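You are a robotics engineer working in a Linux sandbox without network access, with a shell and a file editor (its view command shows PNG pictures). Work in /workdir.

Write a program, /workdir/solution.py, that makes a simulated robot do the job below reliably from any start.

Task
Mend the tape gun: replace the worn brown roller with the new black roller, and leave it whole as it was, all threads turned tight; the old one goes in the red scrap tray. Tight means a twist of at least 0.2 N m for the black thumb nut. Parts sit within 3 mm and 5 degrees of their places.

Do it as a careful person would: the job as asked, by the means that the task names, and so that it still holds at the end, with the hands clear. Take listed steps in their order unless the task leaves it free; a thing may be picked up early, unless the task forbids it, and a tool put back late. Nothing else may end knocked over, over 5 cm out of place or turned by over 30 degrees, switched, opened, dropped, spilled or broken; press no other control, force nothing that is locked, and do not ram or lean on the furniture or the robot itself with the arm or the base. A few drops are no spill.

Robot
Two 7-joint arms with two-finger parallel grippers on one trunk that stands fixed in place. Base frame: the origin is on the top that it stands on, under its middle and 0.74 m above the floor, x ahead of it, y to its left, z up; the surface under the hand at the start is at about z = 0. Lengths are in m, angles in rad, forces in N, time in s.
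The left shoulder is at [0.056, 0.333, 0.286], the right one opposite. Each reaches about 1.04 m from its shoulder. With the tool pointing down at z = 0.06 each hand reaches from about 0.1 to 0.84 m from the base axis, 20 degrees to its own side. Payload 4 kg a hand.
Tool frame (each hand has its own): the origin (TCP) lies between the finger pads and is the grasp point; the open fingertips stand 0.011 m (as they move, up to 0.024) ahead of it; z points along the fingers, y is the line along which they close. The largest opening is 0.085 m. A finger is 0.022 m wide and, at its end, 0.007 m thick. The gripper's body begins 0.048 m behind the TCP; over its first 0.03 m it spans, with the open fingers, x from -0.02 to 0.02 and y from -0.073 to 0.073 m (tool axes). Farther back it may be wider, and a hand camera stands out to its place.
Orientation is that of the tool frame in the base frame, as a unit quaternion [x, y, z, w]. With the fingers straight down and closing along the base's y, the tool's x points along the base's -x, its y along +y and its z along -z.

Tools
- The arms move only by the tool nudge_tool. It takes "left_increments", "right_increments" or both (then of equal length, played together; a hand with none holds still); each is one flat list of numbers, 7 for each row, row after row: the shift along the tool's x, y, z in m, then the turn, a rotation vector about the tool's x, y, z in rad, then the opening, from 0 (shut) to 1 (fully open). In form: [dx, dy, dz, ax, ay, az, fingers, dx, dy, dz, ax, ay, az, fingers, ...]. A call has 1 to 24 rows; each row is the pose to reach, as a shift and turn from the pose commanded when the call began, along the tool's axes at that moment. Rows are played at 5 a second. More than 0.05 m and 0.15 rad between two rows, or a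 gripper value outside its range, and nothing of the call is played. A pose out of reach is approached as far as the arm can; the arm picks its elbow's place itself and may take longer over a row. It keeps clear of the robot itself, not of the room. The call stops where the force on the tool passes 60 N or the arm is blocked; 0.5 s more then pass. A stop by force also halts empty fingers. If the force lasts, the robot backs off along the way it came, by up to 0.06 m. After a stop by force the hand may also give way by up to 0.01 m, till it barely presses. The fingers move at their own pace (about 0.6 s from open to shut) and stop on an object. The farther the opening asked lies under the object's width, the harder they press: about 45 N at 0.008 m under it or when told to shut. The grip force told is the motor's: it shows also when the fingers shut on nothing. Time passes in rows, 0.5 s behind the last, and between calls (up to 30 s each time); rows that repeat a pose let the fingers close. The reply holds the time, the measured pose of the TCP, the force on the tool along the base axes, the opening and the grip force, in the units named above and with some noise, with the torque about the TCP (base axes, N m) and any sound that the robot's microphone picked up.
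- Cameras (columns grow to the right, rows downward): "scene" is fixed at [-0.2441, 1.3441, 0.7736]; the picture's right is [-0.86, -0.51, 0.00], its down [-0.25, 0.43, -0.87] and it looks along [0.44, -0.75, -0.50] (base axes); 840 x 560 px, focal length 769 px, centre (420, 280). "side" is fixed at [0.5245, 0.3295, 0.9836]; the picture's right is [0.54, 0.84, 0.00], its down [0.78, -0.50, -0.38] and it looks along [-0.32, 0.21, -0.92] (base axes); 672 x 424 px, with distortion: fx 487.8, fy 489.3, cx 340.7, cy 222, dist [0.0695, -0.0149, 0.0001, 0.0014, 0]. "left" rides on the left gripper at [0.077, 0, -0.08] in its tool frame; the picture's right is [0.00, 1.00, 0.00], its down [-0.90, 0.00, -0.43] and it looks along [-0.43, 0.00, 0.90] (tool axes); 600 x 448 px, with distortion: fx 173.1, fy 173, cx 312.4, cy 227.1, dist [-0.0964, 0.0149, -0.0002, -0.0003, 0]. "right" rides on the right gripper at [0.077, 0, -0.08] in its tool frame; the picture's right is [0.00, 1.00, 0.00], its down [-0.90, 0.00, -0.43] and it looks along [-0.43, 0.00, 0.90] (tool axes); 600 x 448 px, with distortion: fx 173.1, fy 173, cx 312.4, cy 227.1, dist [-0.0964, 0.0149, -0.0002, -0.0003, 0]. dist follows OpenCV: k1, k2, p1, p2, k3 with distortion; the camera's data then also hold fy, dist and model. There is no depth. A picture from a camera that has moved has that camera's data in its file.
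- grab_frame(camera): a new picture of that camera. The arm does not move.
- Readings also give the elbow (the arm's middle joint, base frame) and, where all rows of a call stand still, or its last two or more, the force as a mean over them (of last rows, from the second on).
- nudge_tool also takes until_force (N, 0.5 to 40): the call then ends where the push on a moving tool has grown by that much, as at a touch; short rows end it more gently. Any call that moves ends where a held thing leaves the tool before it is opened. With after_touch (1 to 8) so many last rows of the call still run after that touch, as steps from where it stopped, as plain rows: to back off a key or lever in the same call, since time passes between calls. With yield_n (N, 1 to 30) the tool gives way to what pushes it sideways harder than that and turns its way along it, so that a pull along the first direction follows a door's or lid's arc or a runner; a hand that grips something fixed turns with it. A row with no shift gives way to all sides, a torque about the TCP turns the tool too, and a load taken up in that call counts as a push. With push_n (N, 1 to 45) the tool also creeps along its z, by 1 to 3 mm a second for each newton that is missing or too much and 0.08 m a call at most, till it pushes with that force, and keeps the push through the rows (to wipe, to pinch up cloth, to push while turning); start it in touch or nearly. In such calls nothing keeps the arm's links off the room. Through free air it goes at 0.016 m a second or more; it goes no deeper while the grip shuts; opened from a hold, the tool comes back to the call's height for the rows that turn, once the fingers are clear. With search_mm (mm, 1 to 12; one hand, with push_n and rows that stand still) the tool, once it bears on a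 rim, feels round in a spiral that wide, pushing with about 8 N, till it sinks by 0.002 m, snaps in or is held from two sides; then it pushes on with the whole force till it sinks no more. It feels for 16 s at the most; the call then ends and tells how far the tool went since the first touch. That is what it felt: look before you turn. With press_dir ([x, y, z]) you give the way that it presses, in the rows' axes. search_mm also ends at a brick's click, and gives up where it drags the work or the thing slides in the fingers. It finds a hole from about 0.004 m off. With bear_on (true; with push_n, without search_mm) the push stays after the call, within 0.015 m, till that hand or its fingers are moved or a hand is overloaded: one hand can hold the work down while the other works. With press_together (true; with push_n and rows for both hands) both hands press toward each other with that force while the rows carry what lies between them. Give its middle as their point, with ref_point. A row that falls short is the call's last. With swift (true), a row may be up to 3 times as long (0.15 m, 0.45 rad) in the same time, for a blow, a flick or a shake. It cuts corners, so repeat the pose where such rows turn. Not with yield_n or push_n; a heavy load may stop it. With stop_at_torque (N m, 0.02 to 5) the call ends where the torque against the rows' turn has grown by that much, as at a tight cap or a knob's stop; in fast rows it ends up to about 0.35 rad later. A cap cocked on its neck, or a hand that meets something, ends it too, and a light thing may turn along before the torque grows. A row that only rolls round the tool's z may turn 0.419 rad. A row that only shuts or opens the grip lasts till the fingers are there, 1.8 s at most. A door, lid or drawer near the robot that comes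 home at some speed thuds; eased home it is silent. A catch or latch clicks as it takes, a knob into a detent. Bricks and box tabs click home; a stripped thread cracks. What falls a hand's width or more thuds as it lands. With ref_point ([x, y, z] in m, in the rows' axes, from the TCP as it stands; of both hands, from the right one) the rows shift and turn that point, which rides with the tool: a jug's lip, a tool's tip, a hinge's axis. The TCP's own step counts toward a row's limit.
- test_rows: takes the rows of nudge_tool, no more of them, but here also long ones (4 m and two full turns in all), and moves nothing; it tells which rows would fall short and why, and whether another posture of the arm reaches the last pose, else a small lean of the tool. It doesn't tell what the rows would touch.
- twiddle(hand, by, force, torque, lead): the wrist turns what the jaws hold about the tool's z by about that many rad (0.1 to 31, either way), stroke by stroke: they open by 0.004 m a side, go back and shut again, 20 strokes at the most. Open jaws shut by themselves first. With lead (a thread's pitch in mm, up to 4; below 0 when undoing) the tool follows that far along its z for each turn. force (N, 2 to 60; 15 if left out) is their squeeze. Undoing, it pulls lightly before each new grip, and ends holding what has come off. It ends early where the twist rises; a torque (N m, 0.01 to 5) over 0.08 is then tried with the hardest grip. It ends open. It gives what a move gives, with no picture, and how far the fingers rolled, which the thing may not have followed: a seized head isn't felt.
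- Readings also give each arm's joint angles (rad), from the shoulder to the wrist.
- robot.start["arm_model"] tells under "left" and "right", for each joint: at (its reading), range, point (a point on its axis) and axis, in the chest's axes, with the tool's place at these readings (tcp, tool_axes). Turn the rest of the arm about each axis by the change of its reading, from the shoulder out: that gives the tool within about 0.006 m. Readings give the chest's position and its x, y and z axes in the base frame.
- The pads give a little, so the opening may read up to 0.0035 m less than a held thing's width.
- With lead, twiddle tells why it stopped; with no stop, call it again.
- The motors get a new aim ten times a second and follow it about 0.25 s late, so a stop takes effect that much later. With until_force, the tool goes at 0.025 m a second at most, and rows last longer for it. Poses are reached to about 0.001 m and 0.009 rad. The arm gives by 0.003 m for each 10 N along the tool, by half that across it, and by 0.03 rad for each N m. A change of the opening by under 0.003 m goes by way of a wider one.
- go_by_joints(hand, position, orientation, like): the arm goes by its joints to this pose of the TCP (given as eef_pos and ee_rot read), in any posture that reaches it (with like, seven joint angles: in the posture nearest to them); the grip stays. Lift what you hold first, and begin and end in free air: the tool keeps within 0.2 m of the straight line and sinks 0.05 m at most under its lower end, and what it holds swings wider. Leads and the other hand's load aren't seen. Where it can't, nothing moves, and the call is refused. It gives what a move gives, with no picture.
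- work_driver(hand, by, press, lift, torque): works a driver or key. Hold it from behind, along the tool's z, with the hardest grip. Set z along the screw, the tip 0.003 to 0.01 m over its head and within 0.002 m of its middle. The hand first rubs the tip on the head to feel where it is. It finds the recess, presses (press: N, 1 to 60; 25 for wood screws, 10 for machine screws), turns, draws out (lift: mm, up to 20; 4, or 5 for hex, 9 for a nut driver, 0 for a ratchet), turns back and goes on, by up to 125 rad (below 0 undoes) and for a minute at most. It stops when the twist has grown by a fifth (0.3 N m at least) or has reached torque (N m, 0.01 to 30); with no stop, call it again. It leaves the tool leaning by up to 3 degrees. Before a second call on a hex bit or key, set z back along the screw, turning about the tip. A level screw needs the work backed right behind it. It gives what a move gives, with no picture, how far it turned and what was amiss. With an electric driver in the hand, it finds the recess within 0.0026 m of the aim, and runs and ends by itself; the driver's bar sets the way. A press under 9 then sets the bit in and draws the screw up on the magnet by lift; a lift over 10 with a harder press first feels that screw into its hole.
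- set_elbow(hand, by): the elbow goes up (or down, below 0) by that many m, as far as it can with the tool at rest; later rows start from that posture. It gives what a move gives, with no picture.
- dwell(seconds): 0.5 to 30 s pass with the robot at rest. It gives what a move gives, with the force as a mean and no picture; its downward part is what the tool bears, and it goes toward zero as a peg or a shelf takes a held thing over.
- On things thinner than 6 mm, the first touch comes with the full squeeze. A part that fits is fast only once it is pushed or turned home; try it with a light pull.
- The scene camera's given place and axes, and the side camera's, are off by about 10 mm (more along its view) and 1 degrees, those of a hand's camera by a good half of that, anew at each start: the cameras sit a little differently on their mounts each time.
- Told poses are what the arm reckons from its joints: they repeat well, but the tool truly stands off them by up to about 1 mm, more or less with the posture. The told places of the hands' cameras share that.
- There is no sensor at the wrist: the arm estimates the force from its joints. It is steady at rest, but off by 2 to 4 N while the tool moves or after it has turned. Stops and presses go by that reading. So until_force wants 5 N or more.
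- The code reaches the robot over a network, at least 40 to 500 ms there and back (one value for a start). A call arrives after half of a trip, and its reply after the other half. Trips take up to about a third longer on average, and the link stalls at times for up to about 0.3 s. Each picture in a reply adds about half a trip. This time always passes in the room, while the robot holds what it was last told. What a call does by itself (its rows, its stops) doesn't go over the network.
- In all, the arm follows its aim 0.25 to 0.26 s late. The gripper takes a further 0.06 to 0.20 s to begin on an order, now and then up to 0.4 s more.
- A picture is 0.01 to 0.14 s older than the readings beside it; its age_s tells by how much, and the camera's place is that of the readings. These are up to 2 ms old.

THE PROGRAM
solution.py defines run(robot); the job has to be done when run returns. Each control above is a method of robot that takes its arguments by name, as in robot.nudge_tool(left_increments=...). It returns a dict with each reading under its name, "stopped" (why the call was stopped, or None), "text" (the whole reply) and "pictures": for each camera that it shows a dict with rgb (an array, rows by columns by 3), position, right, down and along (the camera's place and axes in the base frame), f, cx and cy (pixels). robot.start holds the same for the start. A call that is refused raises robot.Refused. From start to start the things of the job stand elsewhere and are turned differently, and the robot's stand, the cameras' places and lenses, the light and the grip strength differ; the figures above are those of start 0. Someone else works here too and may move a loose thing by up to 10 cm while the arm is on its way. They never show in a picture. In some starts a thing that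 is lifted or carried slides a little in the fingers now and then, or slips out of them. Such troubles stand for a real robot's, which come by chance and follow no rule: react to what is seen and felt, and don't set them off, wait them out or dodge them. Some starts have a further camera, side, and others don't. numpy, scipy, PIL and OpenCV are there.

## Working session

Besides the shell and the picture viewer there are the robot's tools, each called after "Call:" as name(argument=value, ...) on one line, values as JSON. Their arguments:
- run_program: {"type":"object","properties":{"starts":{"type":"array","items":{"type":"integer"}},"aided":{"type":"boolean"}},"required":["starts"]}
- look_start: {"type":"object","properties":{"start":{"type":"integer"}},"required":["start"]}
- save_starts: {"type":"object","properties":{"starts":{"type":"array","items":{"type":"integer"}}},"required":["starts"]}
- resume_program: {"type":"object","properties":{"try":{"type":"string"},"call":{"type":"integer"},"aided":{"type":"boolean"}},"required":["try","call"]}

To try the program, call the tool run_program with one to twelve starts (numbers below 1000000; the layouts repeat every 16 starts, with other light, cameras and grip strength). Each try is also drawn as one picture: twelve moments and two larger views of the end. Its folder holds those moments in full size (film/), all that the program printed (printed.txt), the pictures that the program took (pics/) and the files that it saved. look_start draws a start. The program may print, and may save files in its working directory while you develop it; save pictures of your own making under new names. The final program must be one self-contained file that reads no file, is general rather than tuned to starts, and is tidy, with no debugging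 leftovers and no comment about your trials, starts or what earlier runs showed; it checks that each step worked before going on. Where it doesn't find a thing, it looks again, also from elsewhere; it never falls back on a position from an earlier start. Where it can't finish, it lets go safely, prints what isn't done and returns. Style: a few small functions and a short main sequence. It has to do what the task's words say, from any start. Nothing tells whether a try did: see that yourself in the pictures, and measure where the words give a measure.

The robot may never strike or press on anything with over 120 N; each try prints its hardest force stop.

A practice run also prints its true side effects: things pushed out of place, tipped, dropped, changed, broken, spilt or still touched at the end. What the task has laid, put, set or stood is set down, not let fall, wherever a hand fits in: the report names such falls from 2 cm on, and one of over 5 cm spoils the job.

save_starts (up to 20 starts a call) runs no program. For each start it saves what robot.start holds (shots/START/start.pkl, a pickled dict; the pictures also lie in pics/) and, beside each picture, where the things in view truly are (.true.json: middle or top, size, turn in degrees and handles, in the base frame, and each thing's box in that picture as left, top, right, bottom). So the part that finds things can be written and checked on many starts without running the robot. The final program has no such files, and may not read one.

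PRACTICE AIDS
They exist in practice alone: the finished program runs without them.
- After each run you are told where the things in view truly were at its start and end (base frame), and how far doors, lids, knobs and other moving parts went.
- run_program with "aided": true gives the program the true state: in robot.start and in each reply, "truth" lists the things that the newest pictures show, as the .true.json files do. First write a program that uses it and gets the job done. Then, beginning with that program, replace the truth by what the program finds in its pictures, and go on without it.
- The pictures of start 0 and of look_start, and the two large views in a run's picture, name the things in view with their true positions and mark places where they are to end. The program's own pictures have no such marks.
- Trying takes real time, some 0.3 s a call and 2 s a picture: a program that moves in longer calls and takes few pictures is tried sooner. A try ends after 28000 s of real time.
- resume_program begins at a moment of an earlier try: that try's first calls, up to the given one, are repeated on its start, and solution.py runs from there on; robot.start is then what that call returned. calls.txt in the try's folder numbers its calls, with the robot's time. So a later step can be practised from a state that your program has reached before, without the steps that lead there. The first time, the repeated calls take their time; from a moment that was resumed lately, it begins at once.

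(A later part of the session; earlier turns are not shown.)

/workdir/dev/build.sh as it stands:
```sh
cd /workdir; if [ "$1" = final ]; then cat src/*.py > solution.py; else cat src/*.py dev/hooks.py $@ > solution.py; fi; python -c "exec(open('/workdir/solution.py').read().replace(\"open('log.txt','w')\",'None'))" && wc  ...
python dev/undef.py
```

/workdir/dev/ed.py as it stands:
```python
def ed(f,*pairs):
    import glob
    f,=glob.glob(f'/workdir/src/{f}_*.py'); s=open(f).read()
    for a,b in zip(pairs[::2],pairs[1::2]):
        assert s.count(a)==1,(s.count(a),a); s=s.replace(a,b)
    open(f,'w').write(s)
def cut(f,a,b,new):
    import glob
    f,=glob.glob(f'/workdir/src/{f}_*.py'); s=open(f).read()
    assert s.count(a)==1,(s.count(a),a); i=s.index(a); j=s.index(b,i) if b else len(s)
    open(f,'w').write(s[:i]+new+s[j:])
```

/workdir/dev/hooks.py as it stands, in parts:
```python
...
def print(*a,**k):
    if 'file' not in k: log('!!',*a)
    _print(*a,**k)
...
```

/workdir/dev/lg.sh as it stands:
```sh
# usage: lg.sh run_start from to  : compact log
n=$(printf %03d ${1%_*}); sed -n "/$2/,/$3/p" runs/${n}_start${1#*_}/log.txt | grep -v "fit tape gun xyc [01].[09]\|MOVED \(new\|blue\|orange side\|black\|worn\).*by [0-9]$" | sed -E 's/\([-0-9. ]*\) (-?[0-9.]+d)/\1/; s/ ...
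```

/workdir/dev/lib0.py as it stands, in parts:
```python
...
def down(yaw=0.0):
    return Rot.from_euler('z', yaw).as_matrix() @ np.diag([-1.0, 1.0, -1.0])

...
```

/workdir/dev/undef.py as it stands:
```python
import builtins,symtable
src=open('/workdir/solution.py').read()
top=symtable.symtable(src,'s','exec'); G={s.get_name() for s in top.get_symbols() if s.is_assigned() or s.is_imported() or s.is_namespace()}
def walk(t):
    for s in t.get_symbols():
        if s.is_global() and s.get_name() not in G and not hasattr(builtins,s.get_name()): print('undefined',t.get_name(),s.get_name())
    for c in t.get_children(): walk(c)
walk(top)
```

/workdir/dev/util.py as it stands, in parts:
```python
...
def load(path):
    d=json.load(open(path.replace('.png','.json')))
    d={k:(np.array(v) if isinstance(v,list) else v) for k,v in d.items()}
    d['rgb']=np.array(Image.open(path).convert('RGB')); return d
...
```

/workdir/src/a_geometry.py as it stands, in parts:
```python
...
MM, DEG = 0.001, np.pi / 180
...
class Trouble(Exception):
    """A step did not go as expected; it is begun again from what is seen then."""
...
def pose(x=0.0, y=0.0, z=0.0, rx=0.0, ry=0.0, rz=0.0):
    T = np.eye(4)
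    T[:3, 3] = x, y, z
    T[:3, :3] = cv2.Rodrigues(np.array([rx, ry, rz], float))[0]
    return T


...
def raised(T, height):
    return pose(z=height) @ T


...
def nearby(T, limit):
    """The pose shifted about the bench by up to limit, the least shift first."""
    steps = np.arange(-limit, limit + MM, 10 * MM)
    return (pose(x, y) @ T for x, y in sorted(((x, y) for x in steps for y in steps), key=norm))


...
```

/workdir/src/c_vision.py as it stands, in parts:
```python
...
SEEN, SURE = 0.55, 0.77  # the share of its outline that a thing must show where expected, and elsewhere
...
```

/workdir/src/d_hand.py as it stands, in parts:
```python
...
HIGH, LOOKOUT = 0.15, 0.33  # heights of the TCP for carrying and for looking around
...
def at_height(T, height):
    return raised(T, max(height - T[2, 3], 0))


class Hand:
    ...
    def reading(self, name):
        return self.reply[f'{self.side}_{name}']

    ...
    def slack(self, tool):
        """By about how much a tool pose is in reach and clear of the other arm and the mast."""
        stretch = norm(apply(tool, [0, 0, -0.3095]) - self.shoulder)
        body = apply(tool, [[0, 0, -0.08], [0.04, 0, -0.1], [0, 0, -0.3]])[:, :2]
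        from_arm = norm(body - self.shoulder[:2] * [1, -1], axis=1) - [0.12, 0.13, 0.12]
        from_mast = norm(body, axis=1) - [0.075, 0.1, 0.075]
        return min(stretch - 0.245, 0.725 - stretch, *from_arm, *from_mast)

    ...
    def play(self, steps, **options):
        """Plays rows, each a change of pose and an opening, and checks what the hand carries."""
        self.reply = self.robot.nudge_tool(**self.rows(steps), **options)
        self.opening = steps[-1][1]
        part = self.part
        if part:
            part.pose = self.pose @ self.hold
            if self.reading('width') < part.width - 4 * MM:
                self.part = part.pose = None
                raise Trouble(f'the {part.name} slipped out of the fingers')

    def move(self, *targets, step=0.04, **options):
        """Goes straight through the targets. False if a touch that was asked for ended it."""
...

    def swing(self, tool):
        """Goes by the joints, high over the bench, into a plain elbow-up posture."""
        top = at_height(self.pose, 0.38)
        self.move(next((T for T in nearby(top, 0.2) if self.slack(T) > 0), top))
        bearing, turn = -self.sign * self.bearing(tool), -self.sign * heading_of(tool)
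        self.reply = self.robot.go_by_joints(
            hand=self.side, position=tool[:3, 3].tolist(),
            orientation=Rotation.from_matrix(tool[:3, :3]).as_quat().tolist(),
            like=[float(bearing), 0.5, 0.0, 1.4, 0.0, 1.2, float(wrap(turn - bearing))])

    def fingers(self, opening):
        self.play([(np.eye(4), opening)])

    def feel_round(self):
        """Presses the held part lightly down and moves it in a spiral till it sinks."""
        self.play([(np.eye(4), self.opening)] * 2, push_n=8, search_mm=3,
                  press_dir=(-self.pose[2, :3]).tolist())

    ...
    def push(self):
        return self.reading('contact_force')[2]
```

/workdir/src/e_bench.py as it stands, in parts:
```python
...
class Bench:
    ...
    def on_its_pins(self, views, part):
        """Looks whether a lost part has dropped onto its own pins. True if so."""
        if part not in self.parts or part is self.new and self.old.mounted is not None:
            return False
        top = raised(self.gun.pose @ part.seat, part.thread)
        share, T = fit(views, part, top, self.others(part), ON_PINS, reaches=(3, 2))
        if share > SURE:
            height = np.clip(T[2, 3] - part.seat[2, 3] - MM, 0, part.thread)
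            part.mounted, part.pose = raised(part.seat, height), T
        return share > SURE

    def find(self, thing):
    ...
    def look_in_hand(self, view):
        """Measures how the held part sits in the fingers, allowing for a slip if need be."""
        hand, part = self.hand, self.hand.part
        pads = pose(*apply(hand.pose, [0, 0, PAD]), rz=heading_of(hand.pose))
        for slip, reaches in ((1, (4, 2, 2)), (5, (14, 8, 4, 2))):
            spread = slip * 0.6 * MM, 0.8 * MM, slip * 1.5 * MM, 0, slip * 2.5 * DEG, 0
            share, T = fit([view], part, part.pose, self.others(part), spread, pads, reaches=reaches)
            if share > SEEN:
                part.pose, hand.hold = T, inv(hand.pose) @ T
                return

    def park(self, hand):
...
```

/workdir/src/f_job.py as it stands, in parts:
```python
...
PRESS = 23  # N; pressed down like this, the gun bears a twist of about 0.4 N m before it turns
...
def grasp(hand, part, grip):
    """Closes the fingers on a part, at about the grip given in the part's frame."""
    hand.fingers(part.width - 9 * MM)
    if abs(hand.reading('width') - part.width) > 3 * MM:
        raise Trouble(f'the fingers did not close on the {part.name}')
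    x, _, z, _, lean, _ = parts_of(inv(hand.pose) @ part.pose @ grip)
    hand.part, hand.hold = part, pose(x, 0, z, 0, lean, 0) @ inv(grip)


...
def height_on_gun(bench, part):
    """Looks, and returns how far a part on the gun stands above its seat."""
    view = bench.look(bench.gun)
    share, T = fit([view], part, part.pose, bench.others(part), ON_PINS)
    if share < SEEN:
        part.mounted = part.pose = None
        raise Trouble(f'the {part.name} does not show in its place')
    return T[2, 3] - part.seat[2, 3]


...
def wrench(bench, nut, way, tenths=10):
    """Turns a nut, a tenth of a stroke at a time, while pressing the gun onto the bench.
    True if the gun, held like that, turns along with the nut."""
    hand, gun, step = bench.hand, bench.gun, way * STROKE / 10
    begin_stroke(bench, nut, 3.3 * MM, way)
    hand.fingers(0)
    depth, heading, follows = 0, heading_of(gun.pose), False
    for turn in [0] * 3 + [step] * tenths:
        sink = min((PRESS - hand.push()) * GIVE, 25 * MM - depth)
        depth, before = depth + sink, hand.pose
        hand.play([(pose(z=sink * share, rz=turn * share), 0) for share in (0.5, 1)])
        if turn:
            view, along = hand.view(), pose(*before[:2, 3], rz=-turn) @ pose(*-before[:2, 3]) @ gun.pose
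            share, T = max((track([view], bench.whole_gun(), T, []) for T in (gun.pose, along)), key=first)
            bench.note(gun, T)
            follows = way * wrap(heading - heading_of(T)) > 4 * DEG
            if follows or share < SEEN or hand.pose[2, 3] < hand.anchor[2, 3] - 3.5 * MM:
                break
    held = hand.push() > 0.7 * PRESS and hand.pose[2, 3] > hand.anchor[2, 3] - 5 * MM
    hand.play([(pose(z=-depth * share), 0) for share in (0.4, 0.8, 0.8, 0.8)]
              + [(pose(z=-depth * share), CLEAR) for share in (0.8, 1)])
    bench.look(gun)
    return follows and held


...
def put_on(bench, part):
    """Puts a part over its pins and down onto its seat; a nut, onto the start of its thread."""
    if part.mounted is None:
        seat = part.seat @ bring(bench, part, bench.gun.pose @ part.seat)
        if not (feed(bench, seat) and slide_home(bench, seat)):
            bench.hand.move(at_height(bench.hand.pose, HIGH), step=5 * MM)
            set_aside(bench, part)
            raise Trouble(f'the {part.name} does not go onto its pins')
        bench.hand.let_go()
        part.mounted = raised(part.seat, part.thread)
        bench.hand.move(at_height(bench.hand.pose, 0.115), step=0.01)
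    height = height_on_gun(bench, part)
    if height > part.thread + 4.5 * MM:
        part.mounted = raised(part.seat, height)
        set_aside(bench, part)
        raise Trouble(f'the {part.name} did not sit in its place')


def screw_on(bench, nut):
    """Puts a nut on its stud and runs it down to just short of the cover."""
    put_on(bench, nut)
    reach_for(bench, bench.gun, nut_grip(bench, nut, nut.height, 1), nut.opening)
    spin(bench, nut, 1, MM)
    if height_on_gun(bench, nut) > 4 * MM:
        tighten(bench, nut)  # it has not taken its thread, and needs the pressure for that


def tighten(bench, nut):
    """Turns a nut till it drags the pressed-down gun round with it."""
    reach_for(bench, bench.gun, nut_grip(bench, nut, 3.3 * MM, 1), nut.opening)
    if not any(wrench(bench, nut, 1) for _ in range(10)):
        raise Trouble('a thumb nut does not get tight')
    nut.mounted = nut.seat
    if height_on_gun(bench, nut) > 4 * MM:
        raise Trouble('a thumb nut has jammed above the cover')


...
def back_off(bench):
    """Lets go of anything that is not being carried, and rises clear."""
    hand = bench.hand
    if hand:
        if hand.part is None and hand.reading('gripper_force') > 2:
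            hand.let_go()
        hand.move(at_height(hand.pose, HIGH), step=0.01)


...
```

```bash
cd /workdir && grep -n "!!" runs/028_start8[0138]/log.txt | cut -c1-160; W=200 sh dev/lg.sh 28_88 "STEP tighten" "END" | sed -n 1,140p
```

```text
runs/028_start80/log.txt:318:[663 852s] !! screw_on: the thumb nut does not show in its place
runs/028_start80/log.txt:343:[704 903s] !! screw_on: the tape gun was not seen where it had been
runs/028_start80/log.txt:358:[723 925s] !! screw_on: the tape gun was not seen where it had been
runs/028_start80/log.txt:375:[744 963s] !! screw_on: the tape gun was not seen where it had been
runs/028_start80/log.txt:393:[765 990s] !! screw_on: the tape gun was not seen where it had been
runs/028_start80/log.txt:411:[784 1011s] !! screw_on: the tape gun was not seen where it had been
runs/028_start80/log.txt:413:[786 1021s] !! Not done: screw on the thumb nut
runs/028_start80/log.txt:414:[786 1021s] !! Not done: tighten the thumb nut
runs/028_start80/log.txt:415:[786 1021s] !! Not done: tighten the thumb nut
runs/028_start80/log.txt:416:[786 1021s] !! Not done: put back the tape gun
runs/028_start81/log.txt:504:[815 1081s] !! tighten: the thumb nut does not show in its place
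runs/028_start83/log.txt:508:[793 967s] !! tighten: the thumb nut does not show in its place
runs/028_start88/log.txt:540:[806 1028s] !! tighten: the right hand did not get where it was sent
runs/028_start88/log.txt:542:[807 1030s] !! tighten: the right hand did not get where it was sent
runs/028_start88/log.txt:544:[808 1031s] !! tighten: the right hand did not get where it was sent
[662 898s] STEP tighten thumb nut rt 2830
[673 910s] PRESS 97.2 19.5 -0.26 rel 112
[674 911s] PRESS 97.2 18.2 -0.28 rel 112
[675 912s] PRESS 97.2 23.1 -0.27 rel 112
[676 913s] PRESS 97.1 24.1 -0.21 rel 103
[677 913s] p201 fit tape gun xyc 0.88 -0.5d err (0.7 -1.1 0.0) true 0d 0 
[678 914s] PRESS 97.2 21.7 -0.02 rel 94
[680 916s] PRESS 97.1 23.7 -0.05 rel 85
[681 916s] p203 fit tape gun xyc 0.89 -0.5d err (0.7 -1.4 0.0) true 0d 0 
[681 916s] p203 fit tape gun xyc 0.89 -0.5d err (0.7 -1.4 0.0) true 0d 0 
[682 917s] PRESS 97.1 21.2 0.02 rel 76
[683 917s] p204 fit tape gun xyc 0.88 -0.5d err (0.7 -0.9 0.0) true 0d 0 
[684 918s] PRESS 97.1 22.6 -0.01 rel 67
[685 918s] p205 fit tape gun xyc 0.88 -0.4d err (1.3 -0.8 0.0) true 0d 0 
[685 918s] p205 fit tape gun xyc 0.88 -0.5d err (1.4 -0.8 0.0) true 0d 0 
[686 919s] PRESS 97.0 23.6 0.04 rel 58
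[688 921s] PRESS 97.0 21.7 0.07 rel 49
[689 921s] p207 fit tape gun xyc 0.27 -10.1d err (-12.2 -8.5 0.0) true 0d 0 
[690 922s] PRESS 97.0 23.8 0.17 rel 40
[691 922s] p208 fit tape gun xyc 0.25 -10.2d err (-12.2 -8.7 0.0) true 0d 0 
[692 923s] PRESS 97.0 20.2 0.02 rel 31
[693 923s] p209 fit tape gun xyc 0.25 -10.5d err (-12.1 -8.6 0.0) true 0d 0 
[694 924s] PRESS 96.9 23.7 0.06 rel 23
[695 924s] p210 fit tape gun xyc 0.24 -10.5d err (-12.4 -9.2 0.0) true 0d 0 
[697 927s] WRENCH (1,) False -0.8d err (2.1 0.6 0.5) true 22d 0
[698 930s] MOVED orange tape gun [0.307, 0.255, 0.036] 0.0 0 by 5
[699 932s] MOVED orange tape gun [0.303, 0.251, 0.036] 3.0 0 by 6
[699 932s] call {} (252.3 326.6 97.4) F [3.0, 1.6, 7.6] T -0.36 w 0.0 33.5 STOP ['stopped in row 1 (right hand): the held thing left the tool; the commanded pose is now the measured one']
[700 933s] PRESS 97.4 15.7 -0.33 rel 107
[701 934s] PRESS 97.3 20.6 -0.29 rel 107
[702 935s] PRESS 97.3 21.2 -0.27 rel 107
[703 936s] PRESS 97.1 19.7 -0.07 rel 98
[705 938s] PRESS 97.0 20.0 -0.27 rel 90
[707 939s] PRESS 97.2 22.3 -0.03 rel 82
[709 940s] PRESS 97.1 21.2 -0.09 rel 74
[710 940s] p215 fit tape gun xyc 0.88 0.4d err (1.6 -1.1 0.0) true 1d 0 
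[711 942s] PRESS 97.1 23.1 -0.01 rel 66
[713 943s] PRESS 97.1 22.1 -0.04 rel 57
[715 944s] PRESS 97.1 24.8 0.16 rel 49
[717 946s] PRESS 97.0 22.6 0.13 rel 40
[718 946s] p219 fit tape gun xyc 0.26 -11.3d err (-11.7 -8.5 0.0) true -1d 0 
[719 947s] PRESS 96.9 21.5 0.3 rel 32
[720 947s] p220 fit tape gun xyc 0.26 -11.9d err (-12.4 -9.0 0.0) true -2d 0 
[721 948s] PRESS 96.8 24.3 0.18 rel 23
[722 948s] p221 fit tape gun xyc 0.26 -12.6d err (-12.2 -8.5 0.0) true -3d 0 
[723 950s] MOVED orange tape gun [0.291, 0.268, 0.036] -2.0 0 by 8
[724 950s] WRENCH (1,) False -2.5d err (1.7 0.5 0.5) true 21d 0
[727 956s] PRESS 97.0 16.5 -0.42 rel 22
[728 957s] PRESS 97.0 20.2 -0.4 rel 22
[729 958s] PRESS 97.0 20.0 -0.32 rel 22
[730 959s] PRESS 96.8 24.6 -0.09 rel 13
[732 961s] PRESS 96.8 22.0 -0.03 rel 5
[734 962s] PRESS 96.8 22.1 -0.09 rel -3
[736 963s] PRESS 96.8 21.2 -0.08 rel -12
[738 964s] PRESS 96.7 22.3 -0.05 rel -20
[740 966s] PRESS 96.7 24.2 0.21 rel -29
[742 967s] PRESS 96.9 22.2 0.07 rel -37
[744 968s] PRESS 96.6 21.7 0.12 rel -46
[746 970s] PRESS 96.5 23.0 0.16 rel -54
[747 970s] p231 fit tape gun xyc 0.25 -14.4d err (-12.3 -7.9 0.0) true -4d 0 
[748 971s] PRESS 96.5 24.0 0.08 rel -61
[750 974s] MOVED orange tape gun [0.275, 0.283, 0.036] -5.0 0 by 6
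[751 974s] WRENCH (1,) False -5.3d err (2.0 0.8 0.5) true -67d 0
[754 984s] PRESS 87.2 9.9 -0.23 rel -62
[755 984s] PRESS 87.2 17.8 -0.22 rel -61
[756 986s] PRESS 87.1 17.7 -0.2 rel -61
[757 986s] PRESS 87.1 20.0 -0.09 rel -70
[759 988s] PRESS 86.7 21.7 -0.15 rel -77
[761 989s] PRESS 86.8 23.3 -0.03 rel -86
[762 989s] p236 fit tape gun xyc 0.88 -4.7d err (1.1 -1.1 0.0) true -4d 0 
[762 989s] p236 fit tape gun xyc 0.88 -4.7d err (1.1 -1.1 0.0) true -4d 0 
[763 990s] PRESS 86.8 23.7 0.02 rel -93
[765 992s] PRESS 86.8 25.5 -0.01 rel -99
[766 992s] p238 fit tape gun xyc 0.87 -5.4d err (2.1 0.0 0.0) true -5d 0 
[766 992s] p238 fit tape gun xyc 0.87 -5.4d err (2.1 0.0 0.0) true -5d 0 
[767 993s] PRESS 86.8 18.8 0.09 rel -107
[769 994s] PRESS 86.8 21.7 0.09 rel -115
[771 996s] PRESS 87.0 22.6 0.04 rel -122
[772 996s] p241 fit tape gun xyc 0.19 -16.0d err (-13.0 -7.8 0.0) true -6d 0 
[773 997s] PRESS 86.8 22.7 0.11 rel -130
[774 997s] p242 fit tape gun xyc 0.89 -6.2d err (1.4 -0.8 0.0) true -6d 0 
[774 997s] p242 fit tape gun xyc 0.18 -13.8d err (-8.3 -11.0 0.0) true -6d 0 
[775 998s] PRESS 86.7 23.0 0.06 rel -138
[776 998s] p243 fit tape gun xyc 0.17 -15.8d err (-12.6 -7.7 0.0) true -6d 0 
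[778 1001s] WRENCH (1,) False -6.8d err (2.1 0.4 0.5) true -145d 0
[781 1007s] PRESS 96.5 14.4 -0.26 rel -133
[782 1008s] PRESS 96.4 18.9 -0.25 rel -134
[783 1009s] PRESS 96.4 17.9 -0.25 rel -134
[784 1010s] PRESS 96.4 20.2 -0.07 rel -142
[786 1011s] PRESS 96.4 23.8 0.11 rel -150
[788 1012s] PRESS 96.4 23.0 0.1 rel -158
[790 1014s] PRESS 96.3 21.7 0.05 rel -167
[791 1014s] p248 fit tape gun xyc 0.86 -5.5d err (1.4 -1.6 0.0) true -5d 0 
[791 1014s] p248 fit tape gun xyc 0.87 -5.5d err (1.5 -1.6 0.0) true -5d 0 
[792 1015s] PRESS 96.3 22.4 -0.03 rel -175
[794 1016s] PRESS 96.2 22.1 0.3 rel 177
[795 1016s] p250 fit tape gun xyc 0.89 -7.0d err (1.0 -1.1 0.0) true -7d 0 
[796 1018s] PRESS 96.2 23.8 0.05 rel 168
[798 1019s] PRESS 96.4 24.2 0.21 rel 160
[800 1020s] PRESS 96.1 21.8 0.1 rel 151
[801 1020s] p253 fit tape gun xyc 0.27 -17.8d err (-12.7 -6.6 0.0) true -8d 0 
[802 1022s] PRESS 96.2 23.3 0.08 rel 143
[803 1022s] p254 fit tape gun xyc 0.25 -19.1d err (-13.0 -6.7 0.0) true -9d 0 
[804 1024s] MOVED orange tape gun [0.249, 0.31, 0.036] -9.0 0 by 9
[804 1024s] MOVED new black roller [0.171, 0.35, 0.027] 74.0 0 by 10
[804 1024s] MOVED orange side cover [0.186, 0.349, 0.063] -8.0 1 by 10
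[804 1024s] MOVED black thumb nut [0.204, 0.389, 0.066] 134.0 0 by 10
[804 1024s] MOVED black thumb nut [0.191, 0.306, 0.067] 104.0 0 by 10
[805 1024s] WRENCH (1,) False -9.7d err (2.3 0.3 0.5) true 134d 0
[806 1028s] call {} (208.6 381.4 86.4) F [3.2, 0.7, 2.5] T -0.04 w 0.041 0.2 ['right hand out of reach, approached as far as the arm can: row 9 (row 9: joint 4 at its end (1 is at the shoulder); short
[806 1028s] !! tighten: the right hand did not get where it was sent
[807 1030s] call {} (208.0 378.8 112.1) F [3.2, 0.3, -1.8] T -0.07 w 0.0386 0.1 ['right hand out of reach, approached as far as the arm can: row 4 (row 4: joint 4 at its end (1 is at the shoulder); sh
[807 1030s] !! tighten: the right hand did not get where it was sent
[808 1031s] call {} (207.1 377.2 131.1) F [3.4, 0.2, -2.1] T -0.17 w 0.0386 0.1 ['right hand out of reach, approached as far as the arm can: row 3 (row 3: joint 4 at its end (1 is at the shoulder); sh
[808 1031s] !! tighten: the right hand did not get where it was sent
[820 1043s] SLIDE (30.0 -50.0)
[826 1055s] MOVED orange tape gun [0.285, 0.27, 0.036] 0.0 0 by 54
[826 1055s] MOVED new black roller [0.202, 0.297, 0.027] 83.0 0 by 61
[826 1055s] MOVED blue guard [0.213, 0.305, 0.029] 0.0 0 by 59
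[826 1055s] MOVED orange side cover [0.218, 0.298, 0.063] 1.0 1 by 59
[826 1055s] MOVED black thumb nut [0.229, 0.341, 0.066] 149.0 0 by 52
[826 1055s] MOVED black thumb nut [0.229, 0.257, 0.067] 113.0 0 by 61
[838 1067s] PRESS 89.1 10.4 -0.13 rel 149
[839 1068s] PRESS 89.0 15.4 -0.11 rel 149
[840 1069s] PRESS 88.8 18.4 -0.11 rel 151
[841 1070s] PRESS 87.8 19.7 0.06 rel 149
[842 1070s] p263 fit tape gun xyc 0.88 -1.1d err (0.2 -0.4 0.0) true -1d 0 
[842 1070s] p263 fit tape gun xyc 0.89 -1.1d err (0.2 -0.4 0.0) true -1d 0 
[843 1072s] PRESS 87.6 19.6 0.07 rel 140
[845 1073s] PRESS 87.4 21.8 0.17 rel 131
[846 1073s] p265 fit tape gun xyc 0.86 -1.2d err (0.3 -0.4 0.0) true -1d 0 
[846 1073s] p265 fit tape gun xyc 0.87 -1.3d err (0.3 -0.2 0.0) true -1d 0 
[847 1074s] PRESS 87.4 22.0 0.21 rel 123
[848 1074s] p266 fit tape gun xyc 0.86 -1.2d err (1.3 -1.1 0.0) true -1d 0 
[848 1074s] p266 fit tape gun xyc 0.47 -2.8d err (-0.9 -2.6 0.0) true -1d 0 
[849 1076s] PRESS 87.1 26.5 0.24 rel 114
[851 1077s] PRESS 86.9 21.3 0.13 rel 105
[852 1077s] p268 fit tape gun xyc 0.89 -1.3d err (2.0 -0.8 0.0) true -1d 0 
[853 1078s] PRESS 86.5 20.2 0.19 rel 96
[855 1080s] PRESS 86.3 23.0 0.22 rel 87
```

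```bash
cd /workdir && python - <<'E'
import pickle,glob,numpy as np,collections
R=collections.defaultdict(list)
for d in sorted(glob.glob('runs/02[3-8]_start*/fits.pkl')):
    for f in pickle.load(open(d,'rb')):
        s=f['spread']
        if abs(s[0]-0.0002)<1e-9 and s[2]>0: R[f['name'],'far' if f['tool'][2,3]>0.2 else 'up' if f['tool'][2,3]>0.11 else 'low'].append(round(float(f['share']),2))
for k,v in sorted(R.items()): print(k,len(v),sorted(v) if len(v)<45 else (sorted(v)[:20],sorted(v)[-10:]))
E
```

```text
('blue guard', 'far') 6 [0.13, 0.13, 0.13, 0.16, 0.16, 0.18]
('blue guard', 'up') 36 [0.81, 0.83, 0.85, 0.86, 0.87, 0.87, 0.87, 0.87, 0.87, 0.88, 0.88, 0.88, 0.88, 0.89, 0.89, 0.9, 0.9, 0.9, 0.91, 0.92, 0.92, 0.92, 0.92, 0.92, 0.92, 0.92, 0.93, 0.93, 0.94, 0.94, 0.94, 0.94, 0.96, 0.96, 0.99, 1.0]
('new roller', 'far') 5 [0.02, 0.02, 0.03, 0.04, 0.07]
('new roller', 'low') 2 [1.0, 1.0]
('new roller', 'up') 37 [0.99, 1.0, 1.0, 1.0, 1.0, 1.0, 1.0, 1.0, 1.0, 1.0, 1.0, 1.0, 1.0, 1.0, 1.0, 1.0, 1.0, 1.0, 1.0, 1.0, 1.0, 1.0, 1.0, 1.0, 1.0, 1.0, 1.0, 1.0, 1.0, 1.0, 1.0, 1.0, 1.0, 1.0, 1.0, 1.0, 1.0]
('side cover', 'far') 4 [0.0, 0.0, 0.0, 0.03]
('side cover', 'up') 36 [0.88, 0.89, 0.91, 0.92, 0.93, 0.94, 0.94, 0.94, 0.94, 0.94, 0.95, 0.96, 0.97, 0.98, 0.98, 0.98, 0.99, 0.99, 0.99, 0.99, 0.99, 0.99, 1.0, 1.0, 1.0, 1.0, 1.0, 1.0, 1.0, 1.0, 1.0, 1.0, 1.0, 1.0, 1.0, 1.0]
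('thumb nut', 'far') 25 [0.0, 0.04, 0.04, 0.06, 0.07, 0.1, 0.11, 0.11, 0.12, 0.12, 0.12, 0.14, 0.15, 0.15, 0.18, 0.95, 0.96, 0.97, 0.98, 1.0, 1.0, 1.0, 1.0, 1.0, 1.0]
('thumb nut', 'low') 97 ([0.36, 0.4, 0.51, 0.64, 0.67, 0.67, 0.68, 0.7, 0.71, 0.71, 0.71, 0.73, 0.75, 0.76, 0.76, 0.76, 0.78, 0.78, 0.78, 0.79], [0.97, 0.98, 0.98, 0.98, 0.98, 0.98, 0.98, 1.0, 1.0, 1.0])
('thumb nut', 'up') 65 ([0.1, 0.1, 0.12, 0.2, 0.2, 0.24, 0.77, 0.86, 0.86, 0.88, 0.88, 0.89, 0.89, 0.89, 0.89, 0.89, 0.89, 0.89, 0.91, 0.91], [1.0, 1.0, 1.0, 1.0, 1.0, 1.0, 1.0, 1.0, 1.0, 1.0])
('worn roller', 'far') 35 [0.0, 0.0, 0.0, 0.0, 0.0, 0.0, 0.0, 0.0, 0.0, 0.0, 0.0, 0.0, 0.0, 0.0, 0.0, 0.0, 0.0, 0.01, 0.01, 0.01, 0.01, 0.01, 0.01, 0.02, 0.02, 0.02, 0.02, 0.02, 0.03, 0.03, 0.04, 0.04, 0.13, 0.13, 0.14]
```

```bash
cd /workdir && grep -l "does not show\|not sit" runs/02[3-8]*/log.txt; python - <<'E'
exec(open('dev/ed.py').read())
ed('e','''        """Looks whether a lost part has dropped onto its own pins. True if so."""''','''        """Looks whether a lost part is on its own pins. True if so.
        A nut then counts as run down, so that it is only turned on with the gun pressed down."""''',
'''        if share > SURE:
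            height = np.clip(T[2, 3] - part.seat[2, 3] - MM, 0, part.thread)
            part.mounted, part.pose = raised(part.seat, height), T
        return share > SURE
''','''        if share > SEEN:
            part.mounted, part.pose = part.seat, T
        return share > SEEN
''')
ed('d','''    def swing(self, tool):
        """Goes by the joints, high over the bench, into a plain elbow-up posture."""
        top = at_height(self.pose, 0.38)
        self.move(next((T for T in nearby(top, 0.2) if self.slack(T) > 0), top))
''','''    def rise(self, height, step=0.01):
        """Goes up to a height, and aside where that would be out of reach."""
        top = at_height(self.pose, height)
        self.move(next((T for T in nearby(top, 0.2) if self.slack(T) > -2 * MM), top), step=step)

    def swing(self, tool):
        """Goes by the joints, high over the bench, into a plain elbow-up posture."""
        self.rise(0.38, step=0.04)
''','''    def feel_round(self):''','''    def feels(self, part):
        """Whether the fingers are as far apart as the part is wide."""
        return abs(self.reading('width') - part.width) < 3.5 * MM

    def pinch(self, part, opening):
        self.fingers(opening)
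        if not self.feels(part):
            raise Trouble(f'the fingers did not close on the {part.name}')

    def feel_round(self):''',"""            if self.reading('width') < part.width - 4 * MM:""","""            if not self.feels(part):""")
ed('f','''    hand.fingers(part.width - 9 * MM)
    if abs(hand.reading('width') - part.width) > 3 * MM:
        raise Trouble(f'the fingers did not close on the {part.name}')
''','''    hand.pinch(part, part.width - 9 * MM)
''','''    """Looks, and returns how far a part on the gun stands above its seat."""
    view''','''    """Rises for a look, and returns how far a part on the gun stands above its seat."""
    bench.hand.rise(0.115)
    view''','''        bench.hand.move(at_height(bench.hand.pose, 0.115), step=0.01)
''','','''    hand.fingers(0)
    depth''','''    hand.pinch(nut, 0)
    depth''','''    held = hand.push() > 0.7 * PRESS and hand.pose[2, 3] > hand.anchor[2, 3] - 5 * MM''','''    held = hand.feels(nut) and hand.push() > 0.7 * PRESS and hand.pose[2, 3] > hand.anchor[2, 3] - 5 * MM''',
'''        hand.move(at_height(hand.pose, HIGH), step=0.01)
''','''        hand.rise(HIGH)
''','''    put_on(bench, nut)
    reach_for''','''    if nut.mounted is None:
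        put_on(bench, nut)
    reach_for''','''for _ in range(10)):
        raise Trouble('a thumb''','''for _ in range(14)):
        raise Trouble('a thumb''')
E
grep -n "at_height" src/f_job.py; for r in runs/02[678]_start*; do echo $r $(grep -c "WRENCH (1" $r/log.txt) $(grep "fit thumb nut xyz " $r/log.txt | tail -2 | sed -E 's/.*xyz ([0-9.]+) \([-0-9.]+ [-0-9.]+ ([0-9.]+).*/\1 \2/'); done
```

```text
runs/027_start65/log.txt
runs/027_start67/log.txt
runs/028_start80/log.txt
runs/028_start81/log.txt
runs/028_start83/log.txt
41:            and hand.slack(T) > 0 and hand.slack(at_height(T, HIGH)) > -8 * MM]
79:    return min(min(hand.slack(tool), hand.slack(at_height(tool, HIGH))) for tool in tools)
288:    hand.move(at_height(hand.pose, HIGH))
411:            bench.hand.move(at_height(bench.hand.pose, HIGH), step=5 * MM)
runs/026_start28 12 1.00 66.1 0.88 61.8
runs/026_start38 12 1.00 65.8 0.96 61.8
runs/026_start48 12 1.00 65.7 0.88 62.1
runs/026_start49 0
runs/026_start50 0
runs/026_start51 0
runs/026_start52 0
runs/026_start54 12 1.00 65.7 0.98 61.6
runs/026_start55 12 1.00 65.7 0.98 62.1
runs/026_start56 12 1.00 65.5 0.87 61.0
runs/026_start58 0
runs/026_start60 12 0.93 66.3 0.91 61.8
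runs/027_start65 12 0.91 66.2 0.80 62.2
runs/027_start66 12 0.95 59.2 0.95 61.5
runs/027_start67 0 0.24 75.3 0.10 64.1
runs/027_start68 12 0.91 65.5 0.93 61.1
runs/027_start69 12 0.96 65.8 0.88 62.2
runs/027_start71 12 0.96 65.7 0.98 62.0
runs/027_start73 13 0.98 65.4 0.95 61.2
runs/027_start74 12 1.00 65.5 0.93 61.5
runs/027_start75 12 0.95 65.2 0.78 60.9
runs/027_start77 12 0.93 65.0 0.90 60.5
runs/027_start78 12 0.89 65.9 0.95 61.4
runs/027_start79 12 1.00 66.2 0.93 61.8
runs/028_start67 12 0.70 59.0 0.96 59.4
runs/028_start80 0 1.00 58.4 1.00 57.4
runs/028_start81 13 0.76 59.0 0.90 60.6
runs/028_start82 12 0.71 59.1 0.85 60.3
runs/028_start83 13 0.78 58.6 0.79 60.2
runs/028_start86 12 0.96 59.8 1.00 60.7
runs/028_start88 13 0.79 60.0 0.88 60.5
runs/028_start89 12 0.84 59.1 0.89 60.0
runs/028_start90 12 0.98 59.4 0.95 59.7
runs/028_start91 0 0.12 71.6 0.04 69.6
runs/028_start92 13 0.78 59.8 0.68 62.0
runs/028_start93 12 0.96 59.6 0.95 59.3
```

```bash
cd /workdir && python - <<'E'
exec(open('dev/ed.py').read())
ed('d',"""            if not self.feels(part):
                self.part""","""            if self.reading('width') < part.width - 4 * MM:
                self.part""")
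ed('f','''    hand.move(at_height(hand.pose, HIGH))
''','''    hand.rise(HIGH, step=0.04)
''','''bench.hand.move(at_height(bench.hand.pose, HIGH), step=5 * MM)''','''bench.hand.rise(HIGH, step=5 * MM)''')
ed('d',"if self.slack(T) > -2 * MM), top)","if self.slack(T) > -8 * MM), top)")
E
sh dev/build.sh; grep -n "out of reach" runs/02[678]*/log.txt | cut -c1-330 | head
```

```text
1341 solution.py
runs/028_start88/log.txt:539:[806 1028s]    call {} (208.6 381.4 86.4) F [3.2, 0.7, 2.5] T -0.04 w 0.041 0.2  ['right hand out of reach, approached as far as the arm can: row 9 (row 9: joint 4 at its end (1 is at the shoulder); short by 0.003 m and 0.07 rad)']
runs/028_start88/log.txt:541:[807 1030s]    call {} (208.0 378.8 112.1) F [3.2, 0.3, -1.8] T -0.07 w 0.0386 0.1  ['right hand out of reach, approached as far as the arm can: row 4 (row 4: joint 4 at its end (1 is at the shoulder); short by 0.01 m and 0.0 rad)']
runs/028_start88/log.txt:543:[808 1031s]    call {} (207.1 377.2 131.1) F [3.4, 0.2, -2.1] T -0.17 w 0.0386 0.1  ['right hand out of reach, approached as far as the arm can: row 3 (row 3: joint 4 at its end (1 is at the shoulder); short by 0.01 m and 0.0 rad)']
```

```bash
cd /workdir && sed -i 's/if self.slack(T) > -8 \* MM), top)/if self.slack(T) > -5 * MM), top)/' src/d_hand.py && sh dev/build.sh
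```

```text
1341 solution.py
```

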